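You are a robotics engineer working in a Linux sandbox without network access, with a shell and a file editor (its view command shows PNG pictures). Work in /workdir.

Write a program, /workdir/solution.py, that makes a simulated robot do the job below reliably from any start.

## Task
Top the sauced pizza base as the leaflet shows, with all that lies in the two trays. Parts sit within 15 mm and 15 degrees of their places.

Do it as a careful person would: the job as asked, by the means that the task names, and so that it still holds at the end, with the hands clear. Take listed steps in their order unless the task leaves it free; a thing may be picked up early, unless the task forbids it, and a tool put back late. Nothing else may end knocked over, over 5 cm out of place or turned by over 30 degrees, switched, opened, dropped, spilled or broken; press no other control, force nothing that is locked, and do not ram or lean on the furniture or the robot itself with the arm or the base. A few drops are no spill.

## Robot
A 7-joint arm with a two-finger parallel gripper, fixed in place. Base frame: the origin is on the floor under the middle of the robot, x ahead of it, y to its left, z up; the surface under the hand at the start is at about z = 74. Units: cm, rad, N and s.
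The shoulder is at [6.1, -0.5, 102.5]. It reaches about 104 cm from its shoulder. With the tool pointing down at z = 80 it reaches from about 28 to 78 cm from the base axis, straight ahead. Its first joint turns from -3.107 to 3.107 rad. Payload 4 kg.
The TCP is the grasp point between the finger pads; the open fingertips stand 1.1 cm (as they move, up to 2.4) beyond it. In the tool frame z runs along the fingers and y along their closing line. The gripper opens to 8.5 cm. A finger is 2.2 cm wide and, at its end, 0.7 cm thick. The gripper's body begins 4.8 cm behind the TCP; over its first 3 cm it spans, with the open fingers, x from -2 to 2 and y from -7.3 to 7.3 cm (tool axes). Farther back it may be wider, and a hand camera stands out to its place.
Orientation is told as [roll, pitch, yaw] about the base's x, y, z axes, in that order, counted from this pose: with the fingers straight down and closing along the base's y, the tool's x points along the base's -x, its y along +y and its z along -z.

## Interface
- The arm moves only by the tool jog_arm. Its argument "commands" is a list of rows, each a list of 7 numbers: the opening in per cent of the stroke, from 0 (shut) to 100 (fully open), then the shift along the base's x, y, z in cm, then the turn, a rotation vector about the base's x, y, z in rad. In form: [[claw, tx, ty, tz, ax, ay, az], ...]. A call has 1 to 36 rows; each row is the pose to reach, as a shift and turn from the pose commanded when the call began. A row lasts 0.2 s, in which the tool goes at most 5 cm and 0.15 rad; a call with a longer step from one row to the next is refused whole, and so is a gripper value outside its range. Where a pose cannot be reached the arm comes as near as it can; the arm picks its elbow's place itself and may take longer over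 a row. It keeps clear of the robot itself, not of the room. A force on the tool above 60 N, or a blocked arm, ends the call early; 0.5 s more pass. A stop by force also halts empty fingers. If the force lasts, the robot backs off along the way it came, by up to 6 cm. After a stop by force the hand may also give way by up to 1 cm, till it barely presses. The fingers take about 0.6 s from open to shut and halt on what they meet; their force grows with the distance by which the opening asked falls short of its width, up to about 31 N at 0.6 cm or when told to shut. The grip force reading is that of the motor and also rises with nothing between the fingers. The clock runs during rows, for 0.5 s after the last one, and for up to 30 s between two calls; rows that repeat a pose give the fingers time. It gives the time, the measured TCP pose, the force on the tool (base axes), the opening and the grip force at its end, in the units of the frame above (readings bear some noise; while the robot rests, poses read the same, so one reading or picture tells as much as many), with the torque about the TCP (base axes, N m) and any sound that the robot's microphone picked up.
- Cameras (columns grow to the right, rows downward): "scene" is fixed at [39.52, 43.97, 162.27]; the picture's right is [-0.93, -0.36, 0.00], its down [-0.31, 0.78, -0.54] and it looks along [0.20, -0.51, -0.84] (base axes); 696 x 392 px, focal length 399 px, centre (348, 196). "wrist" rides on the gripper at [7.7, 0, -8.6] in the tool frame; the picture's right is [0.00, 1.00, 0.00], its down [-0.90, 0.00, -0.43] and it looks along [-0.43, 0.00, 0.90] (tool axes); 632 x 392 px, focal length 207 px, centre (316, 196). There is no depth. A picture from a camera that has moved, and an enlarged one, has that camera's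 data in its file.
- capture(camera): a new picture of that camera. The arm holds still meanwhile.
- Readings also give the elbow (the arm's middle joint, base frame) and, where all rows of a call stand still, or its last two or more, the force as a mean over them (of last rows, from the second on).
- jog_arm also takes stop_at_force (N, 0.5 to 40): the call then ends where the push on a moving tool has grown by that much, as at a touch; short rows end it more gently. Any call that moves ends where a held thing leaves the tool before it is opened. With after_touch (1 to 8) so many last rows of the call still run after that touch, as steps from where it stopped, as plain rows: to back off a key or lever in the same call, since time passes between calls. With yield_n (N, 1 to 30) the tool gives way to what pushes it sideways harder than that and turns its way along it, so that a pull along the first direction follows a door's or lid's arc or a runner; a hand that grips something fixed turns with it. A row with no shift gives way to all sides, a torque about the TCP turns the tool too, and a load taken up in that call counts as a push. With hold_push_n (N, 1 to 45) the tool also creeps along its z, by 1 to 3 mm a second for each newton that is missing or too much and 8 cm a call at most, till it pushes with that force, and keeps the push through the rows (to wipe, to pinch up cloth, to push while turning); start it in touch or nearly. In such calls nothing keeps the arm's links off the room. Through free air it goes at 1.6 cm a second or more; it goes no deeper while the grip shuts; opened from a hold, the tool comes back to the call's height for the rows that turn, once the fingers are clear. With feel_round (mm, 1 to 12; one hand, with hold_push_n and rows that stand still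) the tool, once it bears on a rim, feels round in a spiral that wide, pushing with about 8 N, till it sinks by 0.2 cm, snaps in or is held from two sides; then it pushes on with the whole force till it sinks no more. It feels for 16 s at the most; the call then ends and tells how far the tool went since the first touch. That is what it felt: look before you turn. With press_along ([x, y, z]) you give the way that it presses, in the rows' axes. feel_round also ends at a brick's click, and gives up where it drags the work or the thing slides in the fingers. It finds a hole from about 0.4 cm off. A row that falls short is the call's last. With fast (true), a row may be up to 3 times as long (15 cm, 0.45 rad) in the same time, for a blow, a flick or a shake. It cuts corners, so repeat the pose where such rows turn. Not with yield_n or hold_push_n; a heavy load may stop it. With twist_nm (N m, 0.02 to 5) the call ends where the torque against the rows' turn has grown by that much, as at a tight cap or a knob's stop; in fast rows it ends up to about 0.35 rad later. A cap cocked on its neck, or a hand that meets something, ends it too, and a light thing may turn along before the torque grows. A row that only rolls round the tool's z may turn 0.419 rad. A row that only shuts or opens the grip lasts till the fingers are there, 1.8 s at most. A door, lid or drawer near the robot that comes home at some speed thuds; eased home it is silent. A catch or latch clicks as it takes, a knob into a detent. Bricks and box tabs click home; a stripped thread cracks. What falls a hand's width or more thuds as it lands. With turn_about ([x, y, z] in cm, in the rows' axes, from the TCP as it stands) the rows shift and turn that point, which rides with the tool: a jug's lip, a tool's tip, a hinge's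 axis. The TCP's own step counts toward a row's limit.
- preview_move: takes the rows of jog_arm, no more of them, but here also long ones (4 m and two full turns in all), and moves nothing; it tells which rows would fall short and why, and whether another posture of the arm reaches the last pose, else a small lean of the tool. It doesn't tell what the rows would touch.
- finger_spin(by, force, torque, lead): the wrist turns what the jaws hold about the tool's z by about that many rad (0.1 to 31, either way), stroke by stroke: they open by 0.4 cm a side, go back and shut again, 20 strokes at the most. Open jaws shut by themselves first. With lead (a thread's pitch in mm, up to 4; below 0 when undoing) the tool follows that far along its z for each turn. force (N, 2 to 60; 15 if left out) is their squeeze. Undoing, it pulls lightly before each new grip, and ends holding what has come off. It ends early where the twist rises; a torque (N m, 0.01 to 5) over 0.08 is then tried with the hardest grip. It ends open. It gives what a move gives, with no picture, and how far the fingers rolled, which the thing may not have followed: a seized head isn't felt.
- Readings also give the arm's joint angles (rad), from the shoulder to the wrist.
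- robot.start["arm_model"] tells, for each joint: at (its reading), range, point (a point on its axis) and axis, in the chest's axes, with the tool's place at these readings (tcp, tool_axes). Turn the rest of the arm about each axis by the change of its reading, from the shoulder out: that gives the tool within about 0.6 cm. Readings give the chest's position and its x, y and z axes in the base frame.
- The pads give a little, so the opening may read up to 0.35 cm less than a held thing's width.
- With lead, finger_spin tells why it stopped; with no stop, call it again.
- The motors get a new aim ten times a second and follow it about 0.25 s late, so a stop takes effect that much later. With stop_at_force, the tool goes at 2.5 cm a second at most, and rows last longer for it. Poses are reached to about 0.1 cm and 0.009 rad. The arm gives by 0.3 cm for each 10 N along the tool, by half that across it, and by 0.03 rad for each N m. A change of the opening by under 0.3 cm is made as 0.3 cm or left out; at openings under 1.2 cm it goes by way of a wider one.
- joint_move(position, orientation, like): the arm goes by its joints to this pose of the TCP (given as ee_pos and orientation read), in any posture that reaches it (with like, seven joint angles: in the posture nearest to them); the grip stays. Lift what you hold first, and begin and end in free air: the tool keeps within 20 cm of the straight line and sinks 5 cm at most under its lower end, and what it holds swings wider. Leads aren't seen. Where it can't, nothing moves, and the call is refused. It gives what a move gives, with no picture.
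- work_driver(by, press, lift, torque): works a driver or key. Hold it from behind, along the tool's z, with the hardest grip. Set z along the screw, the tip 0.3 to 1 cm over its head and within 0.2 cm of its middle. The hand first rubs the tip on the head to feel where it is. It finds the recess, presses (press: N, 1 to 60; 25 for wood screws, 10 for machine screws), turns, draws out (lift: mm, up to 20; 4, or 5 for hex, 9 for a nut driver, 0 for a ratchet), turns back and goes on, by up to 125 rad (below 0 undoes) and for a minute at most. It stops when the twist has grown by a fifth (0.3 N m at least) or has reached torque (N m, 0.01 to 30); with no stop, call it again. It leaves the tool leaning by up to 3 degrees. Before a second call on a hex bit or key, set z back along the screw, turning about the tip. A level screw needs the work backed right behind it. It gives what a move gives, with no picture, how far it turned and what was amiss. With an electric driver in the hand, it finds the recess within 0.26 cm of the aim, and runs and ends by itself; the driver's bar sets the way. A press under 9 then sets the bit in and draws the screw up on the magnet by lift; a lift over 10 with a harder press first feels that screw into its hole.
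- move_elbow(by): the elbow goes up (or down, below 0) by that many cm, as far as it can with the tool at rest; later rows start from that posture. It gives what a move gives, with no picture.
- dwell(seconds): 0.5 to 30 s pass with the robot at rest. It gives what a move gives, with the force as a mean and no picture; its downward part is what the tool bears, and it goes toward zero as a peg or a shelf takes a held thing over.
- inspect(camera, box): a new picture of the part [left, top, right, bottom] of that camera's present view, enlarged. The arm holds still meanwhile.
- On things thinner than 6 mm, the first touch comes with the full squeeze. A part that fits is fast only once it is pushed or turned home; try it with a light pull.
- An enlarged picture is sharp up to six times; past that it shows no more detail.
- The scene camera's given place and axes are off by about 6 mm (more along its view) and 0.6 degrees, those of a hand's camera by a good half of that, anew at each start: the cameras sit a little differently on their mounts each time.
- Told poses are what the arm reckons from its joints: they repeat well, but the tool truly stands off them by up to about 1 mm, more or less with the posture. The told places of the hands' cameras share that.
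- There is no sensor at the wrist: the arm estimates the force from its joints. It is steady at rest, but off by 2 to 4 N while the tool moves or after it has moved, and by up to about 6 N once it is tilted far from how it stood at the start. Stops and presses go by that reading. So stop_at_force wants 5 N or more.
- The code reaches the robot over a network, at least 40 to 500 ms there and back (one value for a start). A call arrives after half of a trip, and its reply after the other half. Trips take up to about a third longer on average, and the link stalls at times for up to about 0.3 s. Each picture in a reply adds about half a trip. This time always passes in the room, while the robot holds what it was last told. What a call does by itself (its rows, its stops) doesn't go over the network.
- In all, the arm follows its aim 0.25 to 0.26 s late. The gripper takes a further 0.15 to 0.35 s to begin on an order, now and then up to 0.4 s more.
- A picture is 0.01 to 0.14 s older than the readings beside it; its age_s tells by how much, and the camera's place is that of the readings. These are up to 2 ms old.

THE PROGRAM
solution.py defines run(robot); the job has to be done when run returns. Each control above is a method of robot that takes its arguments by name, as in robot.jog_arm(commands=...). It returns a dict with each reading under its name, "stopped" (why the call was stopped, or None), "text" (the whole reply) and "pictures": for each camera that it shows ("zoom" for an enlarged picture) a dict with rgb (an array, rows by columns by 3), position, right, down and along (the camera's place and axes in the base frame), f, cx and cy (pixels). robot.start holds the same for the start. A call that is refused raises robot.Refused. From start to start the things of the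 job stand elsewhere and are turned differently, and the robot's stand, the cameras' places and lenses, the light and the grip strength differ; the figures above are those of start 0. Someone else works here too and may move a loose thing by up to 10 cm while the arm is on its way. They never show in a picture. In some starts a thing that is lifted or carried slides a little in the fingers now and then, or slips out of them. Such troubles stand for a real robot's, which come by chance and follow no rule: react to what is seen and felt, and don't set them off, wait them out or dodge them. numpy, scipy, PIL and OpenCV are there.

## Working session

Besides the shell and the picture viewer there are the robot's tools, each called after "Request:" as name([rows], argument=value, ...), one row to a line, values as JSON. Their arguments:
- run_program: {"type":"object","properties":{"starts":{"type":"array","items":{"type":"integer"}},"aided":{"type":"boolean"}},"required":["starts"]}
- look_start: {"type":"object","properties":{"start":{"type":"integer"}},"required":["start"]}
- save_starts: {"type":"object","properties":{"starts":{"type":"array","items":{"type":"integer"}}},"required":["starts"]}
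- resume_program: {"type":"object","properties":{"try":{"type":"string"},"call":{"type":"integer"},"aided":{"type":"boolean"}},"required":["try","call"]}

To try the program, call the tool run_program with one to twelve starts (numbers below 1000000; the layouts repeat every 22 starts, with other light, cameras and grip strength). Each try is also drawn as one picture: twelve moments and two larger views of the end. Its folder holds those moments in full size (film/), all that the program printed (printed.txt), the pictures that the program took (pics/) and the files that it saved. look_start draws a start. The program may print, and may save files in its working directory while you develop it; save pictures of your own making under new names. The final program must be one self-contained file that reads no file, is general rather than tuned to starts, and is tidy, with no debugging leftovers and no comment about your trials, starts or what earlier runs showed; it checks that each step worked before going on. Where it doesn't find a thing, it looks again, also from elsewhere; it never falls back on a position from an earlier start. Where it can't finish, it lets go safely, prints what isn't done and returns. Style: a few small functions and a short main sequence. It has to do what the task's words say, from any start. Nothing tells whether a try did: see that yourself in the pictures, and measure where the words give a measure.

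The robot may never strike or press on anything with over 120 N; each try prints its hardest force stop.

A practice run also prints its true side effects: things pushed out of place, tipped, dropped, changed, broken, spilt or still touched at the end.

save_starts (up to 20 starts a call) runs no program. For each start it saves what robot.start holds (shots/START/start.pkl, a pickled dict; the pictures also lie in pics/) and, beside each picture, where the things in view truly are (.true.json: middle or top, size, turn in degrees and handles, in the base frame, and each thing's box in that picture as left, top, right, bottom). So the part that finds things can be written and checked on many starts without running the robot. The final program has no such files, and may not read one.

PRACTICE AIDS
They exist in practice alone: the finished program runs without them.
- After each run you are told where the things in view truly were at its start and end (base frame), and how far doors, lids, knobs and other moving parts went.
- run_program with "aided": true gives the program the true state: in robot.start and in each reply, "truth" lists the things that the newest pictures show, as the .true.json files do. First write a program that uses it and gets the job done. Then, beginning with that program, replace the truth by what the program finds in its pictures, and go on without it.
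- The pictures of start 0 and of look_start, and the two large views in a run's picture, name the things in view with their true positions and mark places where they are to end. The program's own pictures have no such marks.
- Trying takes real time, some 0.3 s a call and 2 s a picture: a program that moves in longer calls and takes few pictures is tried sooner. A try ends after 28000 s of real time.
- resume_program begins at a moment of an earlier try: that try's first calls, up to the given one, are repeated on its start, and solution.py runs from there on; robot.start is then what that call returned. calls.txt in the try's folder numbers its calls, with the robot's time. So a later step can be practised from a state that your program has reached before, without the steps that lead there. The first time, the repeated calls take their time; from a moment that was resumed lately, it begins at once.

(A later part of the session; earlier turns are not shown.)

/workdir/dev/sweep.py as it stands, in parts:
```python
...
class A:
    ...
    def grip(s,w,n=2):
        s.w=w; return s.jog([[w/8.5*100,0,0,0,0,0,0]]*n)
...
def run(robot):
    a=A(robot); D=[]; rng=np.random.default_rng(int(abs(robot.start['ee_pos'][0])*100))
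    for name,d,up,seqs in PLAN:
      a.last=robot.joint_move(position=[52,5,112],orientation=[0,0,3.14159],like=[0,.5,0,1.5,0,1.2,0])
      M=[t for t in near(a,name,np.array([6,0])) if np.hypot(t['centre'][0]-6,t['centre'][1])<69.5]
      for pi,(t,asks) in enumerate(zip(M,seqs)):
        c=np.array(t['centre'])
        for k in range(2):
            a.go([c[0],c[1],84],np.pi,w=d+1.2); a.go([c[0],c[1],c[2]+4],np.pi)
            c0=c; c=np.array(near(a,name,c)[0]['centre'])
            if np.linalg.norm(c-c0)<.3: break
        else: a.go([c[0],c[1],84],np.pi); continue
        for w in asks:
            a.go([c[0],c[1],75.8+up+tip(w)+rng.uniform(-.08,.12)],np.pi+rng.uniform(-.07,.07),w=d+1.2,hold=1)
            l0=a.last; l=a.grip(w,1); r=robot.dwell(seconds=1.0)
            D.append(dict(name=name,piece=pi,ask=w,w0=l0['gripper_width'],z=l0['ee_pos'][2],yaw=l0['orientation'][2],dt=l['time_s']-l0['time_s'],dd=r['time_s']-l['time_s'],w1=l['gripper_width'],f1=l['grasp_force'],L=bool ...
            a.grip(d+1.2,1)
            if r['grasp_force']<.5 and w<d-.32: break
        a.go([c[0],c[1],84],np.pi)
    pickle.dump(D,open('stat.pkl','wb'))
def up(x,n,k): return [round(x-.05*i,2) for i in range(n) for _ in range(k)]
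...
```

Request:
run_program(starts=[7,8,24,28], aided=true)

```text
start 7: the program ran to its end; ended at 645 s after 534 calls; force stops 0; side effects: pz curd broken; pz curd broken; pz curd broken; pz curd broken; pz curd broken; pz meat broken; picture: runs/023_start7/film.png
truly, at the start (base frame, cm): thick tomato slice middle [49.6, 23.2, 76.3], turned -90.0 degrees; thick tomato slice middle [49.6, 31.8, 76.3], turned -67.0 degrees; thick tomato slice middle [58.0, 23.2, 76.3], turned -44.0 degrees; thick tomato slice middle [58.0, 31.8, 76.3], turned -21.0 degrees; thick tomato slice middle [66.4, 23.2, 76.3], turned 2.0 degrees; mozzarella slice middle [50.0, -19.1, 76.4], turned -90.0 degrees; mozzarella slice middle [50.0, -25.5, 76.4], turned -90.0 degrees; mozzarella slice middle [50.0, -31.9, 76.4], turned -90.0 degrees; mozzarella slice middle [58.0, -19.1, 76.4], turned -90.0 degrees; mozzarella slice middle [58.0, -25.5, 76.4], turned -90.0 degrees; sausage ball middle [58.0, -31.9, 77.1], turned -90.0 degrees; sausage ball middle [66.0, -19.1, 77.1], turned -20.0 degrees; sausage ball middle [66.0, -25.5, 77.1], turned 50.0 degrees; sausage ball middle [66.0, -31.9, 77.1], turned 120.0 degrees; olive half middle [66.4, 31.8, 76.4], turned -90.0 degrees; topping tray middle [58.0, 27.5, 76.0], turned -90.0 degrees
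truly, at the end (base frame, cm): thick tomato slice middle [49.6, 23.2, 76.3], turned -90.0 degrees; thick tomato slice middle [49.6, 31.8, 76.3], turned -67.0 degrees; thick tomato slice middle [58.0, 23.2, 76.3], turned -44.0 degrees; thick tomato slice middle [58.0, 31.8, 76.3], turned -21.0 degrees; thick tomato slice middle [66.4, 23.2, 76.3], turned 2.0 degrees; mozzarella slice middle [50.0, -19.1, 76.4], turned -90.0 degrees; mozzarella slice middle [50.0, -25.5, 76.4], turned -90.0 degrees; mozzarella slice middle [50.0, -31.8, 76.4], turned -91.0 degrees; mozzarella slice middle [58.0, -19.1, 76.4], turned -90.0 degrees; mozzarella slice middle [58.0, -25.6, 76.4], turned -90.0 degrees; sausage ball middle [58.1, -31.9, 77.1], turned -91.0 degrees; sausage ball middle [66.1, -19.1, 77.1], turned -19.0 degrees; sausage ball middle [66.0, -25.5, 77.1], turned 50.0 degrees; sausage ball middle [66.0, -31.9, 77.1], turned 120.0 degrees; olive half middle [66.2, 31.8, 76.4], turned -90.0 degrees; topping tray middle [58.0, 27.5, 76.0], turned -90.0 degrees

start 8: the program ran to its end; ended at 842 s after 678 calls; force stops 0; side effects: pz curd broken; pz meat broken; pz meat broken; pz olive broken; picture: runs/023_start8/film.png
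truly, at the start (base frame, cm): thick tomato slice middle [49.6, 23.2, 76.3], turned -90.0 degrees; thick tomato slice middle [49.6, 31.8, 76.3], turned -67.0 degrees; thick tomato slice middle [58.0, 23.2, 76.3], turned -44.0 degrees; thick tomato slice middle [58.0, 31.8, 76.3], turned -21.0 degrees; thick tomato slice middle [66.4, 23.2, 76.3], turned 2.0 degrees; mozzarella slice middle [50.0, -19.1, 76.4], turned -90.0 degrees; mozzarella slice middle [50.0, -25.5, 76.4], turned -90.0 degrees; mozzarella slice middle [50.0, -31.9, 76.4], turned -90.0 degrees; mozzarella slice middle [58.0, -19.1, 76.4], turned -90.0 degrees; mozzarella slice middle [58.0, -25.5, 76.4], turned -90.0 degrees; sausage ball middle [58.0, -31.9, 77.1], turned -90.0 degrees; sausage ball middle [66.0, -19.1, 77.1], turned -20.0 degrees; sausage ball middle [66.0, -25.5, 77.1], turned 50.0 degrees; sausage ball middle [66.0, -31.9, 77.1], turned 120.0 degrees; olive half middle [66.4, 31.8, 76.4], turned -90.0 degrees; sauced pizza base middle [58.0, 1.0, 76.5], turned -90.0 degrees
truly, at the end (base frame, cm): thick tomato slice middle [49.6, 23.2, 76.3], turned -90.0 degrees; thick tomato slice middle [49.6, 31.8, 76.3], turned -67.0 degrees; thick tomato slice middle [58.0, 23.2, 76.3], turned -44.0 degrees; thick tomato slice middle [58.0, 31.8, 76.3], turned -21.0 degrees; thick tomato slice middle [66.4, 23.2, 76.3], turned 2.0 degrees; mozzarella slice middle [50.0, -19.0, 76.4], turned -89.0 degrees; mozzarella slice middle [50.1, -25.5, 76.4], turned -90.0 degrees; mozzarella slice middle [49.9, -31.9, 76.4], turned -90.0 degrees; mozzarella slice middle [58.0, -19.1, 76.4], turned -90.0 degrees; mozzarella slice middle [57.9, -25.5, 76.4], turned -91.0 degrees; sausage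 ball middle [58.0, -31.9, 77.1], turned -90.0 degrees; sausage ball middle [66.1, -19.0, 77.1], turned -17.0 degrees; sausage ball middle [66.0, -25.5, 77.1], turned 50.0 degrees; sausage ball middle [66.0, -31.9, 77.1], turned 120.0 degrees; olive half middle [66.3, 31.8, 76.4], turned -89.0 degrees; topping tray middle [58.0, 27.5, 76.0], turned -90.0 degrees

start 24: the program ran to its end; ended at 955 s after 726 calls; force stops 0; side effects: pz olive broken; picture: runs/023_start24/film.png
truly, at the start (base frame, cm): thick tomato slice middle [49.6, 18.2, 76.3], turned -90.0 degrees; thick tomato slice middle [49.6, 26.8, 76.3], turned -67.0 degrees; thick tomato slice middle [58.0, 18.2, 76.3], turned -44.0 degrees; thick tomato slice middle [58.0, 26.8, 76.3], turned -21.0 degrees; thick tomato slice middle [66.4, 18.2, 76.3], turned 2.0 degrees; mozzarella slice middle [50.0, -24.1, 76.4], turned -90.0 degrees; mozzarella slice middle [50.0, -30.5, 76.4], turned -90.0 degrees; mozzarella slice middle [50.0, -36.9, 76.4], turned -90.0 degrees; mozzarella slice middle [58.0, -24.1, 76.4], turned -90.0 degrees; mozzarella slice middle [58.0, -30.5, 76.4], turned -90.0 degrees; sausage ball middle [58.0, -36.9, 77.1], turned -90.0 degrees; sausage ball middle [66.0, -24.1, 77.1], turned -20.0 degrees; sausage ball middle [66.0, -30.5, 77.1], turned 50.0 degrees; sausage ball middle [66.0, -36.9, 77.1], turned 120.0 degrees; olive half middle [66.4, 26.8, 76.4], turned -90.0 degrees; sauced pizza base middle [58.0, -4.0, 76.5], turned -90.0 degrees
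truly, at the end (base frame, cm): thick tomato slice middle [49.6, 18.2, 76.3], turned -90.0 degrees; thick tomato slice middle [49.6, 26.8, 76.3], turned -67.0 degrees; thick tomato slice middle [58.0, 18.2, 76.3], turned -44.0 degrees; thick tomato slice middle [58.0, 26.8, 76.3], turned -21.0 degrees; thick tomato slice middle [66.4, 18.2, 76.3], turned 2.0 degrees; mozzarella slice middle [50.1, -24.1, 76.4], turned -91.0 degrees; mozzarella slice middle [58.0, -24.0, 76.4], turned -90.0 degrees; mozzarella slice middle [58.0, -30.4, 76.4], turned -90.0 degrees; sausage ball middle [65.9, -24.1, 77.1], turned -19.0 degrees; sausage ball middle [66.0, -30.5, 77.1], turned 50.0 degrees; olive half middle [66.5, 26.8, 76.4], turned -89.0 degrees; topping tray middle [58.0, 22.5, 76.0], turned -90.0 degrees; sauced pizza base middle [58.0, -4.0, 76.5], turned -90.0 degrees; small pizza screen middle [58.0, -4.0, 75.6], turned -90.0 degrees; topping board middle [58.0, -4.0, 74.7], turned -90.0 degrees; pizza leaflet middle [86.4, -13.1, 87.3], turned -86.0 degrees

start 28: the program ran to its end; ended at 1025 s after 782 calls; force stops 0; side effects: none; picture: runs/023_start28/film.png
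truly, at the start (base frame, cm): thick tomato slice middle [49.6, 18.2, 76.3], turned -90.0 degrees; thick tomato slice middle [49.6, 26.8, 76.3], turned -67.0 degrees; thick tomato slice middle [58.0, 18.2, 76.3], turned -44.0 degrees; thick tomato slice middle [58.0, 26.8, 76.3], turned -21.0 degrees; thick tomato slice middle [66.4, 18.2, 76.3], turned 2.0 degrees; mozzarella slice middle [50.0, -24.1, 76.4], turned -90.0 degrees; mozzarella slice middle [50.0, -30.5, 76.4], turned -90.0 degrees; mozzarella slice middle [50.0, -36.9, 76.4], turned -90.0 degrees; mozzarella slice middle [58.0, -24.1, 76.4], turned -90.0 degrees; mozzarella slice middle [58.0, -30.5, 76.4], turned -90.0 degrees; sausage ball middle [58.0, -36.9, 77.1], turned -90.0 degrees; sausage ball middle [66.0, -24.1, 77.1], turned -20.0 degrees; sausage ball middle [66.0, -30.5, 77.1], turned 50.0 degrees; sausage ball middle [66.0, -36.9, 77.1], turned 120.0 degrees; olive half middle [66.4, 26.8, 76.4], turned -90.0 degrees; topping tray middle [58.0, -30.5, 76.0], turned -90.0 degrees
truly, at the end (base frame, cm): thick tomato slice middle [49.6, 18.2, 76.3], turned -90.0 degrees; thick tomato slice middle [49.6, 26.8, 76.3], turned -67.0 degrees; thick tomato slice middle [58.0, 18.2, 76.3], turned -44.0 degrees; thick tomato slice middle [58.0, 26.8, 76.3], turned -21.0 degrees; thick tomato slice middle [66.4, 18.2, 76.3], turned 2.0 degrees; mozzarella slice middle [50.1, -24.2, 76.4], turned -92.0 degrees; mozzarella slice middle [58.1, -24.2, 76.4], turned -90.0 degrees; sausage ball middle [65.9, -24.1, 77.1], turned -17.0 degrees; sausage ball middle [66.0, -30.5, 77.1], turned 50.0 degrees; olive half middle [66.4, 26.7, 76.4], turned -90.0 degrees; topping tray middle [58.0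, 22.5, 76.0], turned -90.0 degrees; sauced pizza base middle [58.0, -4.0, 76.5], turned -90.0 degrees; small pizza screen middle [58.0, -4.0, 75.6], turned -90.0 degrees; topping board middle [58.0, -4.0, 74.7], turned -90.0 degrees; pizza leaflet middle [86.1, -10.5, 87.3], turned -86.0 degrees
```

```bash
cd /workdir && cat > dev/sweep_show.py <<'EOF'
import pickle,sys,itertools
for f in sys.argv[1:]:
    D=pickle.load(open(f,'rb')); print('==',f)
    for k,g in itertools.groupby(D,lambda d:(d['name'],d['piece'])):
        o=[]
        for ask,h in itertools.groupby(g,lambda d:d['ask']):
            s=[]
            for d in h:
                same=abs(d['w1']-d['w2'])<.06 and abs(d['f1']-d['f2'])<1.8
                s.append(('' if same else '[%.2f/%.0f]'%(d['w1'],d['f1']))+'%.2f/%.1f'%(d['w2'],d['f2'])+('L' if d['L'] else '')+('T' if d['dt']>d['dd']+.1 else ''))
            o.append('%.2f: '%ask+' '.join(s))
        print(k[0][0]+str(k[1]),' | '.join(o))
EOF
python dev/sweep_show.py runs/023_start7/stat.pkl runs/023_start8/stat.pkl runs/023_start24/stat.pkl runs/023_start28/stat.pkl
```

```text
== runs/023_start7/stat.pkl
m0 3.55: 3.53/0.2 3.53/0.0 3.53/0.0 | 3.50: 3.53/0.0 3.53/0.1 3.56/0.6 | 3.45: 3.47/1.0 3.47/0.8 3.53/0.7 | 3.40: 3.44/1.2 3.47/1.9 3.44/2.1 | 3.35: 3.39/2.1 3.33/0.0LT 3.33/0.0 | 3.30: 3.33/0.0 3.33/0.1 3.33/0.0 | 3.25: 3.25/0.1
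m1 3.55: 3.56/0.3 3.56/0.0 3.56/0.1 | 3.50: 3.56/0.0 3.56/0.1 3.56/0.1 | 3.45: 3.47/1.6 3.47/0.7 3.53/0.4 | 3.40: 3.47/1.4 3.47/1.2 3.44/1.8 | 3.35: 3.39/2.2 3.39/0.1LT 3.39/0.0 | 3.30: 3.28/0.0 3.28/0.0 3.28/0.0 | 3.25: 3.28/0.1
m2 3.55: 3.61/0.0 3.61/0.1 3.61/0.0 | 3.50: 3.53/0.5 3.53/0.0 3.53/0.0 | 3.45: 3.53/0.3 3.47/1.6 3.47/0.1 | 3.40: 3.39/1.5 3.47/1.8 3.47/1.1 | 3.35: 3.44/1.7 3.44/0.0 3.39/2.0 | 3.30: 3.39/3.8 3.36/0.0LT 3.36/0.1 | 3.25: 3.25/0.0
m3 3.00: [2.80/28]3.05/0.0
m4 3.05: [3.19/14]3.05/0.1
s0 3.05: 3.05/0.0 3.05/0.0 3.05/0.2 | 3.00: 2.97/0.3 2.97/0.0 2.97/0.2 | 2.95: 3.00/0.2 2.97/0.1 2.97/0.0 | 2.90: 2.91/0.9 2.97/0.9 2.97/0.1 | 2.85: 2.91/1.7 2.91/0.8 2.91/0.5 | 2.80: 2.80/5.1 2.80/4.4 2.88/1.0 | 2.75: 2.80/6.0 2.83/3.4 2.80/0.0LT | 2.70: 2.69/0.1
s1 3.05: 3.08/0.1 3.08/0.0 3.08/0.1 | 3.00: 3.00/0.0 3.00/0.1 3.00/0.1 | 2.95: 3.00/0.1 3.00/0.2 3.00/0.1 | 2.90: 2.91/0.4 2.91/1.1 2.97/0.6 | 2.85: 2.91/1.6 2.91/0.8 2.91/1.2 | 2.80: 2.88/2.1 2.88/1.1 2.88/2.5 | 2.75: 2.83/2.9 2.88/4.6 [3.08/0]2.80/0.0LT | 2.70: 2.69/0.1
o0 2.10: 2.07/0.1T 2.07/0.0 2.07/0.1 | 2.05: 2.07/0.1 2.07/0.1 2.07/0.1 | 2.00: 2.04/1.4 2.07/0.9 2.04/2.5 | 1.95: 1.99/2.8 2.04/1.7 1.99/2.4 | 1.90: 1.99/3.7 1.99/3.8 1.99/4.0 | 1.85: 1.93/6.3 1.93/6.8 1.93/7.0 | 1.80: 1.93/5.0 1.88/6.8 1.93/5.0
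== runs/023_start8/stat.pkl
m0 3.55: 3.53/0.0 3.53/0.2 3.53/0.0 | 3.50: 3.53/0.0 3.53/0.0 3.53/0.0 | 3.45: 3.49/0.5 3.53/1.3 3.53/0.1 | 3.40: 3.49/2.7 3.49/0.7 3.49/2.3 | 3.35: 3.46/2.2 3.46/2.6 3.35/0.0LT | 3.30: 3.28/0.0 3.28/0.1 3.28/0.1 | 3.25: 3.28/0.1
m1 3.55: 3.56/0.1 3.56/0.1 3.60/0.2 | 3.50: 3.49/0.3 3.53/0.7 3.53/0.7 | 3.45: 3.53/1.7 3.53/1.0 3.53/0.3 | 3.40: 3.49/1.9 3.49/0.5 3.49/2.3 | 3.35: 3.38/1.7 [3.24/29]3.38/0.0 3.38/0.1 | 3.30: 3.31/0.5 3.31/0.0 3.31/0.1 | 3.25: 3.28/0.1
m2 3.55: 3.60/0.1 3.60/0.1 3.60/0.1 | 3.50: 3.53/0.5 3.53/0.0 3.53/0.1 | 3.45: 3.49/1.4 3.49/0.1 3.53/0.6 | 3.40: 3.46/1.2 [3.20/28]3.35/0.5 3.35/0.1 | 3.35: 3.35/0.1 3.35/0.1 3.35/0.0 | 3.30: 3.31/1.2 3.31/1.3 3.31/0.3 | 3.25: 3.28/0.9 3.31/1.4 3.31/0.1
m3 3.00: 3.28/9.6 3.28/13.2 3.31/13.1T 3.28/9.7T 3.28/10.5 3.31/10.2T 3.28/10.8 3.28/10.0T 3.31/13.4T 3.28/12.3T | 2.90: 3.24/13.5T 3.24/15.4 3.24/12.2 3.24/15.1 3.24/12.7T 3.24/12.0T 3.20/12.0T 3.20/13.4
m4 3.05: 3.31/12.5 3.31/10.4 3.31/7.4 3.31/8.0 3.28/9.8 3.28/9.4 3.31/7.9 3.28/9.4 3.35/11.4T 3.28/6.0 | 2.95: 3.24/13.5 3.24/13.1 3.28/13.5T 3.20/10.6T 3.17/8.4 3.17/9.5 3.20/10.0 3.20/8.2T
s0 3.05: 3.10/0.0 3.10/0.0 3.10/0.1 | 3.00: 2.99/0.0 2.99/0.1 2.99/0.0 | 2.95: 2.99/0.0 2.99/0.0 2.99/0.0 | 2.90: 2.92/0.3 2.95/0.5 2.92/0.0 | 2.85: 2.92/1.9 2.92/0.8 2.92/2.0 | 2.80: 2.88/2.1 2.84/4.3 2.92/1.2 | 2.75: [3.13/0]2.74/0.0LT 2.74/0.0 2.74/0.0 | 2.70: 2.74/0.2
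s1 3.05: 3.02/0.2 3.02/0.0 3.02/0.0 | 3.00: 3.02/0.0 3.02/0.1 3.02/0.0 | 2.95: 2.95/0.2 2.92/0.1 2.95/0.3 | 2.90: 2.95/0.7 2.92/1.4 2.92/1.0 | 2.85: 2.88/1.0 2.92/0.8 2.92/1.1 | 2.80: 2.88/1.3 2.84/0.1LT 2.84/0.0 | 2.75: 2.77/0.1 2.77/0.0 2.74/0.0 | 2.70: 2.74/0.1
o0 2.10: 2.12/0.0 2.12/0.0 2.12/0.1 | 2.05: 2.09/1.0 2.09/0.9 2.09/0.3 | 2.00: 2.05/1.8 2.09/1.0 2.05/2.0 | 1.95: 2.02/2.3 1.94/0.1LT 1.94/0.0 | 1.90: 1.87/0.0 1.87/0.1 1.87/0.1 | 1.85: 1.87/0.0 1.87/0.0 1.87/0.2 | 1.80: 1.76/0.1 1.76/0.0 1.76/0.0
== runs/023_start24/stat.pkl
m0 3.55: 3.53/0.0 3.56/0.3 3.53/0.0 | 3.50: 3.53/0.0 3.53/0.2 3.56/0.3 | 3.45: 3.53/1.3 3.53/0.3 3.47/1.4 | 3.40: 3.47/2.1 3.44/1.5 3.47/0.7 | 3.35: 3.44/1.1 3.44/1.9 3.44/3.5 | 3.30: 3.44/2.9 3.40/2.2 3.40/2.0 | 3.25: [4.25/0]3.31/1.1LT 3.31/0.5 3.31/1.7 | 3.20: [3.31/0]3.20/0.4LT
m1 3.55: 3.60/0.0 3.60/0.1 3.60/0.1 | 3.50: 3.53/0.9 3.53/0.0 3.53/0.1 | 3.45: 3.47/1.3 3.53/0.4 3.53/0.4 | 3.40: 3.44/0.3LT 3.44/0.6 3.44/0.5 | 3.35: 3.40/0.4 3.44/0.3 3.37/1.2 | 3.30: 3.37/2.0 3.37/0.5 3.37/0.7 | 3.25: 3.31/2.3 3.31/2.2 [3.28/9]3.31/1.5 | 3.20: 3.28/1.0 3.24/1.5 3.28/1.4LT | 3.15: 3.28/1.8 3.20/1.6 [3.11/22]3.24/1.4
m2 3.55: 3.56/0.8 3.53/0.0 3.53/0.0 | 3.50: 3.56/0.1 3.56/0.0 3.56/0.0 | 3.45: 3.47/0.3 3.47/0.7 [3.73/0]3.44/0.7LT | 3.40: 3.44/0.0 3.44/0.1 3.44/0.0 | 3.35: 3.37/0.3 3.40/0.3 3.40/0.6 | 3.30: 3.37/0.0 3.37/0.8 3.40/1.0 | 3.25: [3.28/18]3.31/0.6 3.28/0.0
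m3 3.00: 3.28/10.2 [3.24/7]3.24/8.9T 3.24/6.7 3.24/7.8T 3.24/5.1 3.28/7.6T 3.24/5.8 3.24/7.6 [3.20/7]3.24/5.3 3.28/7.7 | 2.90: 3.20/9.8 3.24/8.0T 3.17/8.6T 3.20/8.1T 3.20/8.0T 3.20/7.6T 3.20/9.8T 3.17/7.7T
m4 3.05: 3.37/7.9 3.31/7.5T 3.31/8.1 3.28/7.6T 3.28/7.7 3.31/7.8 3.31/7.5T 3.37/7.9 3.31/7.0T [3.31/11]3.37/7.9 | 2.95: 3.28/11.3T 3.28/10.1 3.28/9.6T 3.31/10.1T 3.28/10.4T 3.31/10.6T 3.28/10.2T 3.31/9.8T
s0 3.05: 3.04/0.1 3.04/0.0 3.04/0.1 | 3.00: 3.04/0.0 3.01/0.0 3.01/0.0 | 2.95: 2.95/0.7 2.95/0.1 2.95/0.0 | 2.90: 2.92/1.2 2.95/0.1 2.95/0.4 | 2.85: 2.92/1.6 [3.20/0]2.92/1.6LT 2.95/0.8 | 2.80: [3.17/2]2.92/1.7LT 2.92/2.0 [3.04/2]2.92/2.1LT | 2.75: [2.75/20]2.88/2.1 [2.84/12]2.88/5.8 [2.68/19]2.75/21.3 | 2.70: 2.88/2.7 2.88/3.3LT [2.84/6]2.84/2.1LT
s1 3.05: 3.11/0.0 3.11/0.1 3.11/0.1 | 3.00: 3.01/0.1 3.01/0.1 3.01/0.0 | 2.95: 3.01/0.1 3.01/0.0 3.01/0.1 | 2.90: 2.92/0.3 2.95/0.2 2.95/0.0 | 2.85: 2.92/1.3 [3.20/0]2.95/0.8LT 2.92/1.6 | 2.80: 2.88/2.3 2.88/2.1 [2.75/20]2.88/1.4 | 2.75: 2.88/1.7 2.84/1.7 2.88/2.7 | 2.70: [2.65/18]2.72/0.1
o0 2.10: 2.16/0.0 2.12/0.0 2.12/0.0 | 2.05: 2.09/0.7T 2.09/0.2 2.09/0.1 | 2.00: 2.03/0.8 2.09/0.6 2.03/1.7 | 1.95: 2.03/1.7 2.03/2.1 2.00/2.4 | 1.90: [1.76/19]1.84/0.0 1.96/0.0 1.96/0.0 | 1.85: 1.84/0.0 1.84/0.1 1.84/0.1 | 1.80: 1.84/0.0 1.84/0.1 1.84/0.1
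== runs/023_start28/stat.pkl
m0 3.55: 3.52/0.0 3.55/0.9 3.52/0.0 | 3.50: 3.52/0.0 3.52/0.1 3.55/0.2 | 3.45: 3.52/1.9 3.52/1.0 3.48/1.7 | 3.40: 3.45/1.6 3.48/2.1T 3.45/1.8 | 3.35: 3.45/2.5 3.45/2.0 [3.73/0]3.35/0.9LT | 3.30: 3.40/0.1 3.35/2.2 3.35/0.7 | 3.25: 3.33/1.4 3.35/3.0 3.33/2.5 | 3.20: 3.33/3.0 3.33/2.3 3.33/2.8 | 3.15: 3.33/2.4 3.33/3.2 [3.25/9]3.27/2.0
m1 3.55: 3.55/0.0 3.55/0.1 3.55/0.0 | 3.50: 3.48/0.0 3.52/1.1 3.52/0.1 | 3.45: 3.52/0.8 3.48/1.1 3.52/1.1 | 3.40: 3.48/1.6 3.45/2.3 3.48/0.7 | 3.35: 3.45/2.0 3.45/2.3 [3.25/0]3.45/0.9LT | 3.30: 3.40/1.9 3.33/2.0 3.35/1.0 | 3.25: 3.35/2.0 3.35/1.9 3.35/3.0 | 3.20: 3.35/2.2 3.35/2.8 3.35/2.3 | 3.15: 3.33/4.0 3.27/3.2 3.33/3.7
m2 3.55: 3.60/0.1 3.60/0.1 3.60/0.1 | 3.50: 3.52/0.1 3.52/0.0 3.52/0.2 | 3.45: 3.52/1.8 3.52/1.1 3.52/0.0 | 3.40: 3.45/0.9 3.48/0.8 3.48/1.9 | 3.35: 3.45/1.8 3.40/2.3 [3.25/22]3.35/0.2 | 3.30: 3.33/1.4 3.35/0.3 3.35/0.6 | 3.25: 3.35/1.1 3.33/1.4 3.35/2.1 | 3.20: 3.33/2.3 3.33/2.6 3.27/2.0 | 3.15: 3.27/2.0 3.33/3.0 3.33/2.2
m3 3.00: 3.35/8.3 3.33/6.8 3.33/5.7 3.35/7.3 3.35/6.9 3.33/6.8 3.35/7.4 3.35/8.0 3.33/7.6 3.33/7.2 | 2.90: 3.33/10.4 3.33/10.0T 3.33/9.2 3.27/10.2 3.33/8.5 [3.33/10]3.27/10.4 3.33/8.6 3.33/8.4
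m4 3.05: 3.27/5.5 3.35/6.8 3.35/5.8 3.35/7.2 3.35/7.6 3.35/6.0 3.33/4.8 3.35/5.7 3.35/7.2 3.33/5.5 | 2.95: 3.33/7.3 3.33/8.5 3.27/6.9 3.35/10.2 3.33/7.7 3.27/7.4 3.27/8.5 3.27/8.2
s0 3.05: 3.12/0.0 3.12/0.0 3.12/0.2 | 3.00: 3.00/0.0 3.00/0.1 3.00/0.1 | 2.95: 3.00/0.1 3.00/0.0 3.00/0.0 | 2.90: 2.92/0.2 2.95/0.5 2.95/0.1 | 2.85: 2.92/1.3 [3.15/0]2.92/0.3LT 2.88/1.4 | 2.80: 2.88/1.9 2.88/0.9 2.88/1.7 | 2.75: 2.85/2.6 2.88/2.6 2.85/2.7 | 2.70: 2.85/2.3 2.85/2.9 2.85/2.7
s1 3.05: 3.08/0.1 3.08/0.0 3.08/0.1 | 3.00: 3.00/0.0 3.00/0.1 3.00/0.0 | 2.95: 3.00/0.0 3.00/0.1 3.00/0.1 | 2.90: 2.95/1.2 2.92/0.2 2.95/0.0 | 2.85: 2.92/1.3 2.95/0.6 2.92/1.8 | 2.80: 2.92/2.3 2.92/2.3 2.88/2.2 | 2.75: 2.92/3.0 2.88/2.5 2.92/2.6 | 2.70: 2.88/2.7 2.88/3.2 2.88/3.2
o0 2.10: 2.12/0.1 2.12/0.1 2.12/0.1 | 2.05: 2.08/1.0 2.08/0.4 2.08/0.1 | 2.00: 2.05/1.7 2.08/1.2 2.05/1.3 | 1.95: 2.05/2.0 2.05/2.1 2.00/2.5 | 1.90: 2.00/2.5 2.00/2.6 2.00/2.0 | 1.85: 2.00/2.8 2.00/2.8 2.00/4.2T | 1.80: 1.95/5.5 2.00/3.3 2.00/4.4
```

```bash
cd /workdir
cat > solution.py <<'EOF'
import time, numpy as np
def gap(r):
    g=r['pictures']['wrist']['rgb'][330:336,230:410].astype(float).mean((0,2))
    return round(float(np.clip((g-35)/40,0,1).sum()),1)
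def run(robot):
    def s(r): print(r['time_s'],r['gripper_width'],r['grasp_force'],r['ee_pos'],r['stopped'])
    def ser(n):
        print([gap(robot.capture(camera='wrist')) for i in range(n)])
    s(robot.jog_arm(commands=[[100,0,0,0,0,0,0]])); ser(1)
    s(robot.jog_arm(commands=[[100*4.8/8.5,0,0,1.0,0,0,0]])); ser(10)
    s(robot.jog_arm(commands=[[100*3.05/8.5,0,0,-1.1,0,0,0]])); ser(30)
    s(robot.dwell(seconds=0.5)); ser(1)
EOF
```

```text
(no output)
```

Request:
resume_program(try="013_start7", call=145)

```text
start 7: the program ran to its end; ended at 250 s after 46 calls; force stops 0; side effects: pz curd is still touched; picture: runs/024_start7/film.png
truly, at the start (base frame, cm): thick tomato slice middle [49.6, 23.2, 76.3], turned -90.0 degrees; thick tomato slice middle [49.6, 31.8, 76.3], turned -67.0 degrees; thick tomato slice middle [58.0, 23.2, 76.3], turned -44.0 degrees; thick tomato slice middle [58.0, 31.8, 76.3], turned -21.0 degrees; thick tomato slice middle [66.4, 23.2, 76.3], turned 2.0 degrees; mozzarella slice middle [50.0, -19.1, 76.4], turned -90.0 degrees; mozzarella slice middle [50.0, -25.5, 76.4], turned -90.0 degrees; mozzarella slice middle [50.0, -31.9, 76.4], turned -90.0 degrees; mozzarella slice middle [58.0, -19.1, 76.4], turned -90.0 degrees; mozzarella slice middle [58.0, -25.5, 76.4], turned -90.0 degrees; sausage ball middle [58.0, -31.9, 77.1], turned -90.0 degrees; sausage ball middle [66.0, -19.1, 77.1], turned -20.0 degrees; sausage ball middle [66.0, -25.5, 77.1], turned 50.0 degrees; sausage ball middle [66.0, -31.9, 77.1], turned 120.0 degrees; olive half middle [66.4, 31.8, 76.4], turned -90.0 degrees; topping tray middle [58.0, 27.5, 76.0], turned -90.0 degrees
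truly, at the end (base frame, cm): thick tomato slice middle [50.9, 1.0, 77.0], turned -129.0 degrees; thick tomato slice middle [58.3, 8.1, 77.0], turned -25.0 degrees; thick tomato slice middle [57.7, -6.1, 77.0], turned -6.0 degrees; thick tomato slice middle [58.4, 1.0, 77.0], turned 4.0 degrees; mozzarella slice middle [50.1, -19.1, 76.4], turned -90.0 degrees; mozzarella slice middle [50.0, -25.5, 76.4], turned -90.0 degrees; mozzarella slice middle [50.0, -31.9, 76.4], turned -90.0 degrees; mozzarella slice middle [58.2, 8.3, 78.1], turned -90.0 degrees; mozzarella slice middle [58.0, -25.5, 76.4], turned -90.0 degrees; sausage ball middle [58.0, -31.9, 77.1], turned -90.0 degrees; sausage ball middle [66.0, -19.1, 77.1], turned -20.0 degrees; sausage ball middle [66.0, -25.5, 77.1], turned 50.0 degrees; sausage ball middle [66.0, -31.9, 77.1], turned 120.0 degrees; topping tray middle [58.0, -25.5, 76.0], turned -90.0 degrees; sauced pizza base middle [58.0, 1.0, 76.5], turned -90.0 degrees; small pizza screen middle [58.0, 1.0, 75.6], turned -90.0 degrees
242.7 8.48 0.0 [50.09, -19.15, 78.52] None
[166.1]
244.0 4.79 0.0 [50.01, -19.1, 79.51] None
[105.5, 106.2, 103.5, 103.7, 103.9, 103.7, 104.4, 103.9, 104.5, 104.3]
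246.1 3.11 12.4 [50.1, -19.1, 78.43] None
[73.4, 71.2, 75.4, 77.1, 85.6, 90.5, 83.5, 71.5, 69.9, 75.4, 71.3, 70.7, 78.1, 72.9, 76.3, 78.9, 74.0, 76.0, 73.4, 75.7, 77.5, 78.4, 75.1, 71.8, 74.2, 73.6, 69.6, 71.5, 73.3, 74.2]
249.9 3.19 3.2 [50.1, -19.11, 78.43] None
[74.0]
```

```bash
cd /workdir && cat > solution.py <<'EOF'
def run(robot):
    t=[robot.start['time_s']]
    def s(r):
        d=r['time_s']-t[0]; t[0]=r['time_s']
        return '%.1fs %.2f/%.1f%s'%(d,r['gripper_width'],r['grasp_force'],'L' if r['stopped'] else '')
    def g(w): return s(robot.jog_arm(commands=[[100*w/8.5,0,0,0,0,0,0]]))
    for w0,w,n in ((3.7,3.05,6),(4.0,3.05,6),(3.7,2.95,4),(4.4,3.05,4)):
        o=[]
        for i in range(n):
            b=g(w0); a=g(w); r=robot.dwell(seconds=1.0)
            o.append(b[5:9]+' '+a+'>'+s(r)[5:])
            g(4.8)
        print(w0,w,' | '.join(o))
    robot.jog_arm(commands=[[50,0,0,4,0,0,0]])
    print(g(0),s(robot.dwell(seconds=1.0)))
EOF
```

```text
(no output)
```

Request:
resume_program(try="013_start7", call=145)

```text
start 7: the program ran to its end; ended at 344 s after 83 calls; force stops 0; side effects: pz curd broken; picture: runs/025_start7/film.png
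truly, at the start (base frame, cm): thick tomato slice middle [49.6, 23.2, 76.3], turned -90.0 degrees; thick tomato slice middle [49.6, 31.8, 76.3], turned -67.0 degrees; thick tomato slice middle [58.0, 23.2, 76.3], turned -44.0 degrees; thick tomato slice middle [58.0, 31.8, 76.3], turned -21.0 degrees; thick tomato slice middle [66.4, 23.2, 76.3], turned 2.0 degrees; mozzarella slice middle [50.0, -19.1, 76.4], turned -90.0 degrees; mozzarella slice middle [50.0, -25.5, 76.4], turned -90.0 degrees; mozzarella slice middle [50.0, -31.9, 76.4], turned -90.0 degrees; mozzarella slice middle [58.0, -19.1, 76.4], turned -90.0 degrees; mozzarella slice middle [58.0, -25.5, 76.4], turned -90.0 degrees; sausage ball middle [58.0, -31.9, 77.1], turned -90.0 degrees; sausage ball middle [66.0, -19.1, 77.1], turned -20.0 degrees; sausage ball middle [66.0, -25.5, 77.1], turned 50.0 degrees; sausage ball middle [66.0, -31.9, 77.1], turned 120.0 degrees; olive half middle [66.4, 31.8, 76.4], turned -90.0 degrees; topping tray middle [58.0, 27.5, 76.0], turned -90.0 degrees
truly, at the end (base frame, cm): thick tomato slice middle [50.9, 1.0, 77.0], turned -129.0 degrees; thick tomato slice middle [58.3, 8.1, 77.0], turned -25.0 degrees; thick tomato slice middle [57.7, -6.1, 77.0], turned -6.0 degrees; thick tomato slice middle [58.4, 1.0, 77.0], turned 4.0 degrees; mozzarella slice middle [50.1, -19.1, 76.4], turned -90.0 degrees; mozzarella slice middle [50.0, -25.5, 76.4], turned -90.0 degrees; mozzarella slice middle [50.0, -31.9, 76.4], turned -90.0 degrees; mozzarella slice middle [58.2, 8.3, 78.1], turned -90.0 degrees; mozzarella slice middle [58.0, -25.5, 76.4], turned -90.0 degrees; sausage ball middle [58.0, -31.9, 77.1], turned -90.0 degrees; sausage ball middle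 [66.0, -19.1, 77.1], turned -20.0 degrees; sausage ball middle [66.0, -25.5, 77.1], turned 50.0 degrees; sausage ball middle [66.0, -31.9, 77.1], turned 120.0 degrees; topping tray middle [58.0, -25.5, 76.0], turned -90.0 degrees; sauced pizza base middle [58.0, 1.0, 76.5], turned -90.0 degrees; small pizza screen middle [58.0, 1.0, 75.6], turned -90.0 degrees
3.7 3.05 3.67 1.8s 4.03/0.0L>3.05/0.1 | 3.75 1.0s 3.05/0.1>3.05/0.1 | 3.75 1.1s 3.05/0.0>3.05/0.0 | 3.75 1.1s 3.05/0.1>3.05/0.1 | 3.75 1.1s 3.05/0.0>3.05/0.1 | 3.75 1.1s 3.05/0.0>3.05/0.1
4.0 3.05 4.03 1.2s 3.05/0.0>3.05/0.0 | 4.03 1.2s 3.05/0.0>3.05/0.0 | 4.03 1.1s 3.05/0.1>3.05/0.0 | 4.03 1.1s 3.05/0.0>3.05/0.0 | 4.03 1.1s 3.05/0.1>3.05/0.1 | 4.03 1.2s 3.05/0.0>3.05/0.0
3.7 2.95 3.75 1.2s 2.97/0.1>2.97/0.0 | 3.75 0.9s 2.97/0.0>2.97/0.0 | 3.75 1.1s 2.97/0.1>2.97/0.0 | 3.75 1.1s 2.97/0.1>2.97/0.2
4.4 3.05 4.45 1.1s 3.05/0.1>3.05/0.0 | 4.45 1.1s 3.05/0.2>3.05/0.0 | 4.45 1.2s 3.05/0.0>3.05/0.0 | 4.45 1.2s 3.05/0.0>3.05/0.1
2.6s 0.00/31.3 1.5s 0.00/31.6
```

```bash
cd /workdir && python - <<'EOF'
s=open('dev/sweep.py').read()
s=s[:s.index('PLAN=[')]
s=s.replace("    pickle.dump(D,","    a.grip(0,1); print('shut',robot.dwell(seconds=1.0)['grasp_force'])\n    pickle.dump(D,")
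s=s.replace("<69.5]","<70.5]")
open('dev/sweep_base.py','w').write(s)
s+='''PLAN=[('mozz',3.6,.25,[[2.85]*3,[2.75]*3,[2.65]*3,[3.15]*5,[2.95]*3]),
      ('saus',3.05,.7,[[2.45]*3,[2.35]*3,[2.25]*3,[2.55]*3]),('oli',2.1,.25,[[1.7]*3])]
'''
open('solution.py','w').write(s)
EOF
```

```text
(no output)
```

Request:
run_program(starts=[7,8,28,29], aided=true)

```text
start 7: the program ran to its end; ended at 194 s after 156 calls; force stops 0; side effects: pz curd broken; pz curd broken; pz curd broken; pz curd broken; pz olive broken; picture: runs/026_start7/film.png
truly, at the start (base frame, cm): thick tomato slice middle [49.6, 23.2, 76.3], turned -90.0 degrees; thick tomato slice middle [49.6, 31.8, 76.3], turned -67.0 degrees; thick tomato slice middle [58.0, 23.2, 76.3], turned -44.0 degrees; thick tomato slice middle [58.0, 31.8, 76.3], turned -21.0 degrees; thick tomato slice middle [66.4, 23.2, 76.3], turned 2.0 degrees; mozzarella slice middle [50.0, -19.1, 76.4], turned -90.0 degrees; mozzarella slice middle [50.0, -25.5, 76.4], turned -90.0 degrees; mozzarella slice middle [50.0, -31.9, 76.4], turned -90.0 degrees; mozzarella slice middle [58.0, -19.1, 76.4], turned -90.0 degrees; mozzarella slice middle [58.0, -25.5, 76.4], turned -90.0 degrees; sausage ball middle [58.0, -31.9, 77.1], turned -90.0 degrees; sausage ball middle [66.0, -19.1, 77.1], turned -20.0 degrees; sausage ball middle [66.0, -25.5, 77.1], turned 50.0 degrees; sausage ball middle [66.0, -31.9, 77.1], turned 120.0 degrees; olive half middle [66.4, 31.8, 76.4], turned -90.0 degrees; topping tray middle [58.0, 27.5, 76.0], turned -90.0 degrees
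truly, at the end (base frame, cm): thick tomato slice middle [49.6, 23.2, 76.3], turned -90.0 degrees; thick tomato slice middle [49.6, 31.8, 76.3], turned -67.0 degrees; thick tomato slice middle [58.0, 23.2, 76.3], turned -44.0 degrees; thick tomato slice middle [58.0, 31.8, 76.3], turned -21.0 degrees; thick tomato slice middle [66.4, 23.2, 76.3], turned 2.0 degrees; mozzarella slice middle [50.0, -19.1, 76.4], turned -90.0 degrees; mozzarella slice middle [50.0, -25.5, 76.4], turned -90.0 degrees; mozzarella slice middle [50.0, -31.9, 76.4], turned -89.0 degrees; mozzarella slice middle [58.0, -19.1, 76.4], turned -90.0 degrees; mozzarella slice middle [58.0, -25.5, 76.4], turned -90.0 degrees; sausage ball middle [58.0, -31.9, 77.1], turned -91.0 degrees; sausage ball middle [66.1, -19.1, 77.1], turned -19.0 degrees; sausage ball middle [66.0, -25.4, 77.1], turned 51.0 degrees; sausage ball middle [66.0, -32.0, 77.1], turned 122.0 degrees; olive half middle [66.5, 31.8, 76.4], turned -90.0 degrees; topping tray middle [58.0, 27.5, 76.0], turned -90.0 degrees
shut 33.8

start 8: the program ran to its end; ended at 219 s after 171 calls; force stops 0; side effects: pz curd broken; pz meat broken; picture: runs/026_start8/film.png
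truly, at the start (base frame, cm): thick tomato slice middle [49.6, 23.2, 76.3], turned -90.0 degrees; thick tomato slice middle [49.6, 31.8, 76.3], turned -67.0 degrees; thick tomato slice middle [58.0, 23.2, 76.3], turned -44.0 degrees; thick tomato slice middle [58.0, 31.8, 76.3], turned -21.0 degrees; thick tomato slice middle [66.4, 23.2, 76.3], turned 2.0 degrees; mozzarella slice middle [50.0, -19.1, 76.4], turned -90.0 degrees; mozzarella slice middle [50.0, -25.5, 76.4], turned -90.0 degrees; mozzarella slice middle [50.0, -31.9, 76.4], turned -90.0 degrees; mozzarella slice middle [58.0, -19.1, 76.4], turned -90.0 degrees; mozzarella slice middle [58.0, -25.5, 76.4], turned -90.0 degrees; sausage ball middle [58.0, -31.9, 77.1], turned -90.0 degrees; sausage ball middle [66.0, -19.1, 77.1], turned -20.0 degrees; sausage ball middle [66.0, -25.5, 77.1], turned 50.0 degrees; sausage ball middle [66.0, -31.9, 77.1], turned 120.0 degrees; olive half middle [66.4, 31.8, 76.4], turned -90.0 degrees; sauced pizza base middle [58.0, 1.0, 76.5], turned -90.0 degrees
truly, at the end (base frame, cm): thick tomato slice middle [49.7, 23.3, 76.3], turned -89.0 degrees; thick tomato slice middle [49.6, 31.9, 76.3], turned -66.0 degrees; thick tomato slice middle [58.1, 23.4, 76.3], turned -43.0 degrees; thick tomato slice middle [58.0, 32.0, 76.3], turned -20.0 degrees; thick tomato slice middle [66.5, 23.4, 76.3], turned 2.0 degrees; mozzarella slice middle [50.0, -19.1, 76.4], turned -90.0 degrees; mozzarella slice middle [50.0, -25.4, 76.4], turned -90.0 degrees; mozzarella slice middle [50.0, -31.9, 76.4], turned -90.0 degrees; mozzarella slice middle [58.0, -19.1, 76.4], turned -90.0 degrees; mozzarella slice middle [58.0, -25.6, 76.4], turned -90.0 degrees; sausage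 ball middle [58.0, -31.9, 77.1], turned -90.0 degrees; sausage ball middle [66.0, -19.0, 77.1], turned -19.0 degrees; sausage ball middle [65.9, -25.5, 77.1], turned 53.0 degrees; sausage ball middle [63.1, -31.2, 77.1], turned 126.0 degrees; olive half middle [66.4, 31.8, 76.4], turned -89.0 degrees; topping tray middle [58.1, 27.7, 76.0], turned -89.0 degrees
shut 29.4

start 28: the program ran to its end; ended at 233 s after 176 calls; force stops 0; side effects: none; picture: runs/026_start28/film.png
truly, at the start (base frame, cm): thick tomato slice middle [49.6, 18.2, 76.3], turned -90.0 degrees; thick tomato slice middle [49.6, 26.8, 76.3], turned -67.0 degrees; thick tomato slice middle [58.0, 18.2, 76.3], turned -44.0 degrees; thick tomato slice middle [58.0, 26.8, 76.3], turned -21.0 degrees; thick tomato slice middle [66.4, 18.2, 76.3], turned 2.0 degrees; mozzarella slice middle [50.0, -24.1, 76.4], turned -90.0 degrees; mozzarella slice middle [50.0, -30.5, 76.4], turned -90.0 degrees; mozzarella slice middle [50.0, -36.9, 76.4], turned -90.0 degrees; mozzarella slice middle [58.0, -24.1, 76.4], turned -90.0 degrees; mozzarella slice middle [58.0, -30.5, 76.4], turned -90.0 degrees; sausage ball middle [58.0, -36.9, 77.1], turned -90.0 degrees; sausage ball middle [66.0, -24.1, 77.1], turned -20.0 degrees; sausage ball middle [66.0, -30.5, 77.1], turned 50.0 degrees; sausage ball middle [66.0, -36.9, 77.1], turned 120.0 degrees; olive half middle [66.4, 26.8, 76.4], turned -90.0 degrees; topping tray middle [58.0, -30.5, 76.0], turned -90.0 degrees
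truly, at the end (base frame, cm): thick tomato slice middle [49.6, 18.2, 76.3], turned -90.0 degrees; thick tomato slice middle [49.6, 26.8, 76.3], turned -67.0 degrees; thick tomato slice middle [58.0, 18.2, 76.3], turned -44.0 degrees; thick tomato slice middle [58.0, 26.8, 76.3], turned -21.0 degrees; thick tomato slice middle [66.4, 18.2, 76.3], turned 2.0 degrees; mozzarella slice middle [50.1, -24.1, 76.4], turned -90.0 degrees; mozzarella slice middle [58.0, -24.1, 76.4], turned -90.0 degrees; sausage ball middle [66.1, -24.1, 77.1], turned -20.0 degrees; olive half middle [66.4, 26.8, 76.4], turned -90.0 degrees; topping tray middle [58.0, 22.5, 76.0], turned -90.0 degrees; sauced pizza base middle [58.0, -4.0, 76.5], turned -90.0 degrees; small pizza screen middle [58.0, -4.0, 75.6], turned -90.0 degrees; topping board middle [58.0, -4.0, 74.7], turned -90.0 degrees; pizza leaflet middle [86.1, -10.5, 87.3], turned -86.0 degrees
shut 20.6

start 29: the program ran to its end; ended at 279 s after 171 calls; force stops 0; side effects: pz curd broken; pz curd broken; picture: runs/026_start29/film.png
truly, at the start (base frame, cm): thick tomato slice middle [49.6, 23.2, 76.3], turned -90.0 degrees; thick tomato slice middle [49.6, 31.8, 76.3], turned -67.0 degrees; thick tomato slice middle [58.0, 23.2, 76.3], turned -44.0 degrees; thick tomato slice middle [58.0, 31.8, 76.3], turned -21.0 degrees; thick tomato slice middle [66.4, 23.2, 76.3], turned 2.0 degrees; mozzarella slice middle [50.0, -19.1, 76.4], turned -90.0 degrees; mozzarella slice middle [50.0, -25.5, 76.4], turned -90.0 degrees; mozzarella slice middle [50.0, -31.9, 76.4], turned -90.0 degrees; mozzarella slice middle [58.0, -19.1, 76.4], turned -90.0 degrees; mozzarella slice middle [58.0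, -25.5, 76.4], turned -90.0 degrees; sausage ball middle [58.0, -31.9, 77.1], turned -90.0 degrees; sausage ball middle [66.0, -19.1, 77.1], turned -20.0 degrees; sausage ball middle [66.0, -25.5, 77.1], turned 50.0 degrees; sausage ball middle [66.0, -31.9, 77.1], turned 120.0 degrees; olive half middle [66.4, 31.8, 76.4], turned -90.0 degrees; sauced pizza base middle [58.0, 1.0, 76.5], turned -90.0 degrees
truly, at the end (base frame, cm): thick tomato slice middle [49.6, 23.2, 76.3], turned -90.0 degrees; thick tomato slice middle [49.6, 31.8, 76.3], turned -67.0 degrees; thick tomato slice middle [58.0, 23.2, 76.3], turned -44.0 degrees; thick tomato slice middle [58.0, 31.8, 76.3], turned -21.0 degrees; thick tomato slice middle [66.4, 23.2, 76.3], turned 2.0 degrees; mozzarella slice middle [50.0, -19.1, 76.4], turned -90.0 degrees; mozzarella slice middle [50.0, -25.6, 76.4], turned -90.0 degrees; mozzarella slice middle [50.0, -31.9, 76.4], turned -90.0 degrees; mozzarella slice middle [58.0, -19.2, 76.4], turned -90.0 degrees; mozzarella slice middle [58.0, -25.6, 76.4], turned -90.0 degrees; sausage ball middle [58.0, -32.0, 77.1], turned -91.0 degrees; sausage ball middle [63.1, -19.8, 77.1], turned -20.0 degrees; sausage ball middle [66.0, -25.6, 77.1], turned 51.0 degrees; sausage ball middle [66.0, -32.0, 77.1], turned 123.0 degrees; olive half middle [66.4, 31.8, 76.4], turned -90.0 degrees; topping tray middle [58.0, 27.5, 76.0], turned -90.0 degrees
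shut 29.8
```

```bash
cd /workdir && python dev/sweep_show.py runs/026_start*/stat.pkl
```

```text
== runs/026_start28/stat.pkl
m0 2.85: 3.27/9.0 3.33/11.0T 3.27/9.8
m1 2.75: 3.33/13.4T 3.27/12.8 3.27/12.9T
m2 2.65: 3.27/16.1T 3.25/15.8T 3.27/15.9
m3 3.15: 3.40/4.8 3.40/5.2T 3.35/4.6 3.35/5.2 3.40/4.1
m4 2.95: 3.27/6.0 3.33/10.4 3.33/8.0
s0 2.45: 2.80/7.3 2.80/7.2 2.75/6.8
s1 2.35: 2.80/10.5 2.80/9.9T 2.75/10.0
s2 2.25: 2.75/10.3 2.73/11.0 2.80/11.5
s3 2.55: 2.88/5.8 2.85/4.2 2.85/5.2
o0 1.70: 1.95/7.0 1.95/5.2 1.95/5.8
== runs/026_start29/stat.pkl
m0 2.85: 3.15/12.4T 3.15/9.8 3.15/10.4T
m1 2.75: 3.05/12.7T 3.08/13.5T 3.08/10.9T
m2 2.65: 2.88/9.4T 2.88/10.3T 2.92/10.2
m3 3.15: 3.33/4.6 3.15/0.5LT 3.15/0.1
m4 2.95: 3.25/11.9 3.25/10.1T 3.25/7.4
s0 2.45: 2.73/9.4T 2.75/9.6 2.75/10.3
s1 2.35: 2.75/13.3 2.73/13.6T 2.73/13.5
s2 2.25: 2.67/20.3 2.67/16.7 2.65/16.6T
s3 2.55: 2.85/7.4T 2.80/8.5 2.80/8.9
o0 1.70: 1.88/5.2 1.80/6.2 1.85/4.5
== runs/026_start7/stat.pkl
m0 2.85: 2.97/6.4 2.97/6.8 2.97/3.7
m1 2.75: 3.00/12.2T [3.00/14]3.05/9.8T [2.91/14]2.97/10.7
m2 2.65: [2.69/33]2.69/0.0
m3 3.15: [3.28/15]3.28/4.6 3.28/4.7 3.28/3.9 3.33/4.9 3.28/3.8
m4 2.95: 3.16/8.8T [3.89/2]2.91/0.1T
s0 2.45: 2.72/11.1 2.69/9.5T 2.72/9.9T
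s1 2.35: 2.69/14.2 2.60/11.9T 2.60/11.6T
s2 2.25: [2.55/18]2.60/15.9T 2.55/13.9T 2.55/13.7T
s3 2.55: 2.80/6.9 2.83/8.4 2.83/8.1
o0 1.70: 1.68/0.2LT
== runs/026_start8/stat.pkl
m0 2.85: 3.17/15.1T 3.17/9.7T 3.13/10.6T
m1 2.75: 3.13/17.3T 3.10/11.7T 3.10/12.2T
m2 2.65: [3.02/22]3.02/18.0 3.10/17.2T 3.10/21.6
m3 3.15: 3.17/0.6LT 3.17/0.7 3.17/0.1
m4 2.95: 3.24/12.4T 3.28/13.2T 3.28/11.3T
s0 2.45: 2.74/9.6 2.74/10.5T 2.77/10.2
s1 2.35: 2.59/9.4T 2.66/10.1 2.63/9.9T
s2 2.25: 2.63/16.4T 2.66/16.4T 2.63/14.1T
s3 2.55: 2.77/5.6 [2.45/0]2.52/1.9T 2.59/0.5
o0 1.70: 1.87/9.7 1.87/9.9 1.84/5.9T
```

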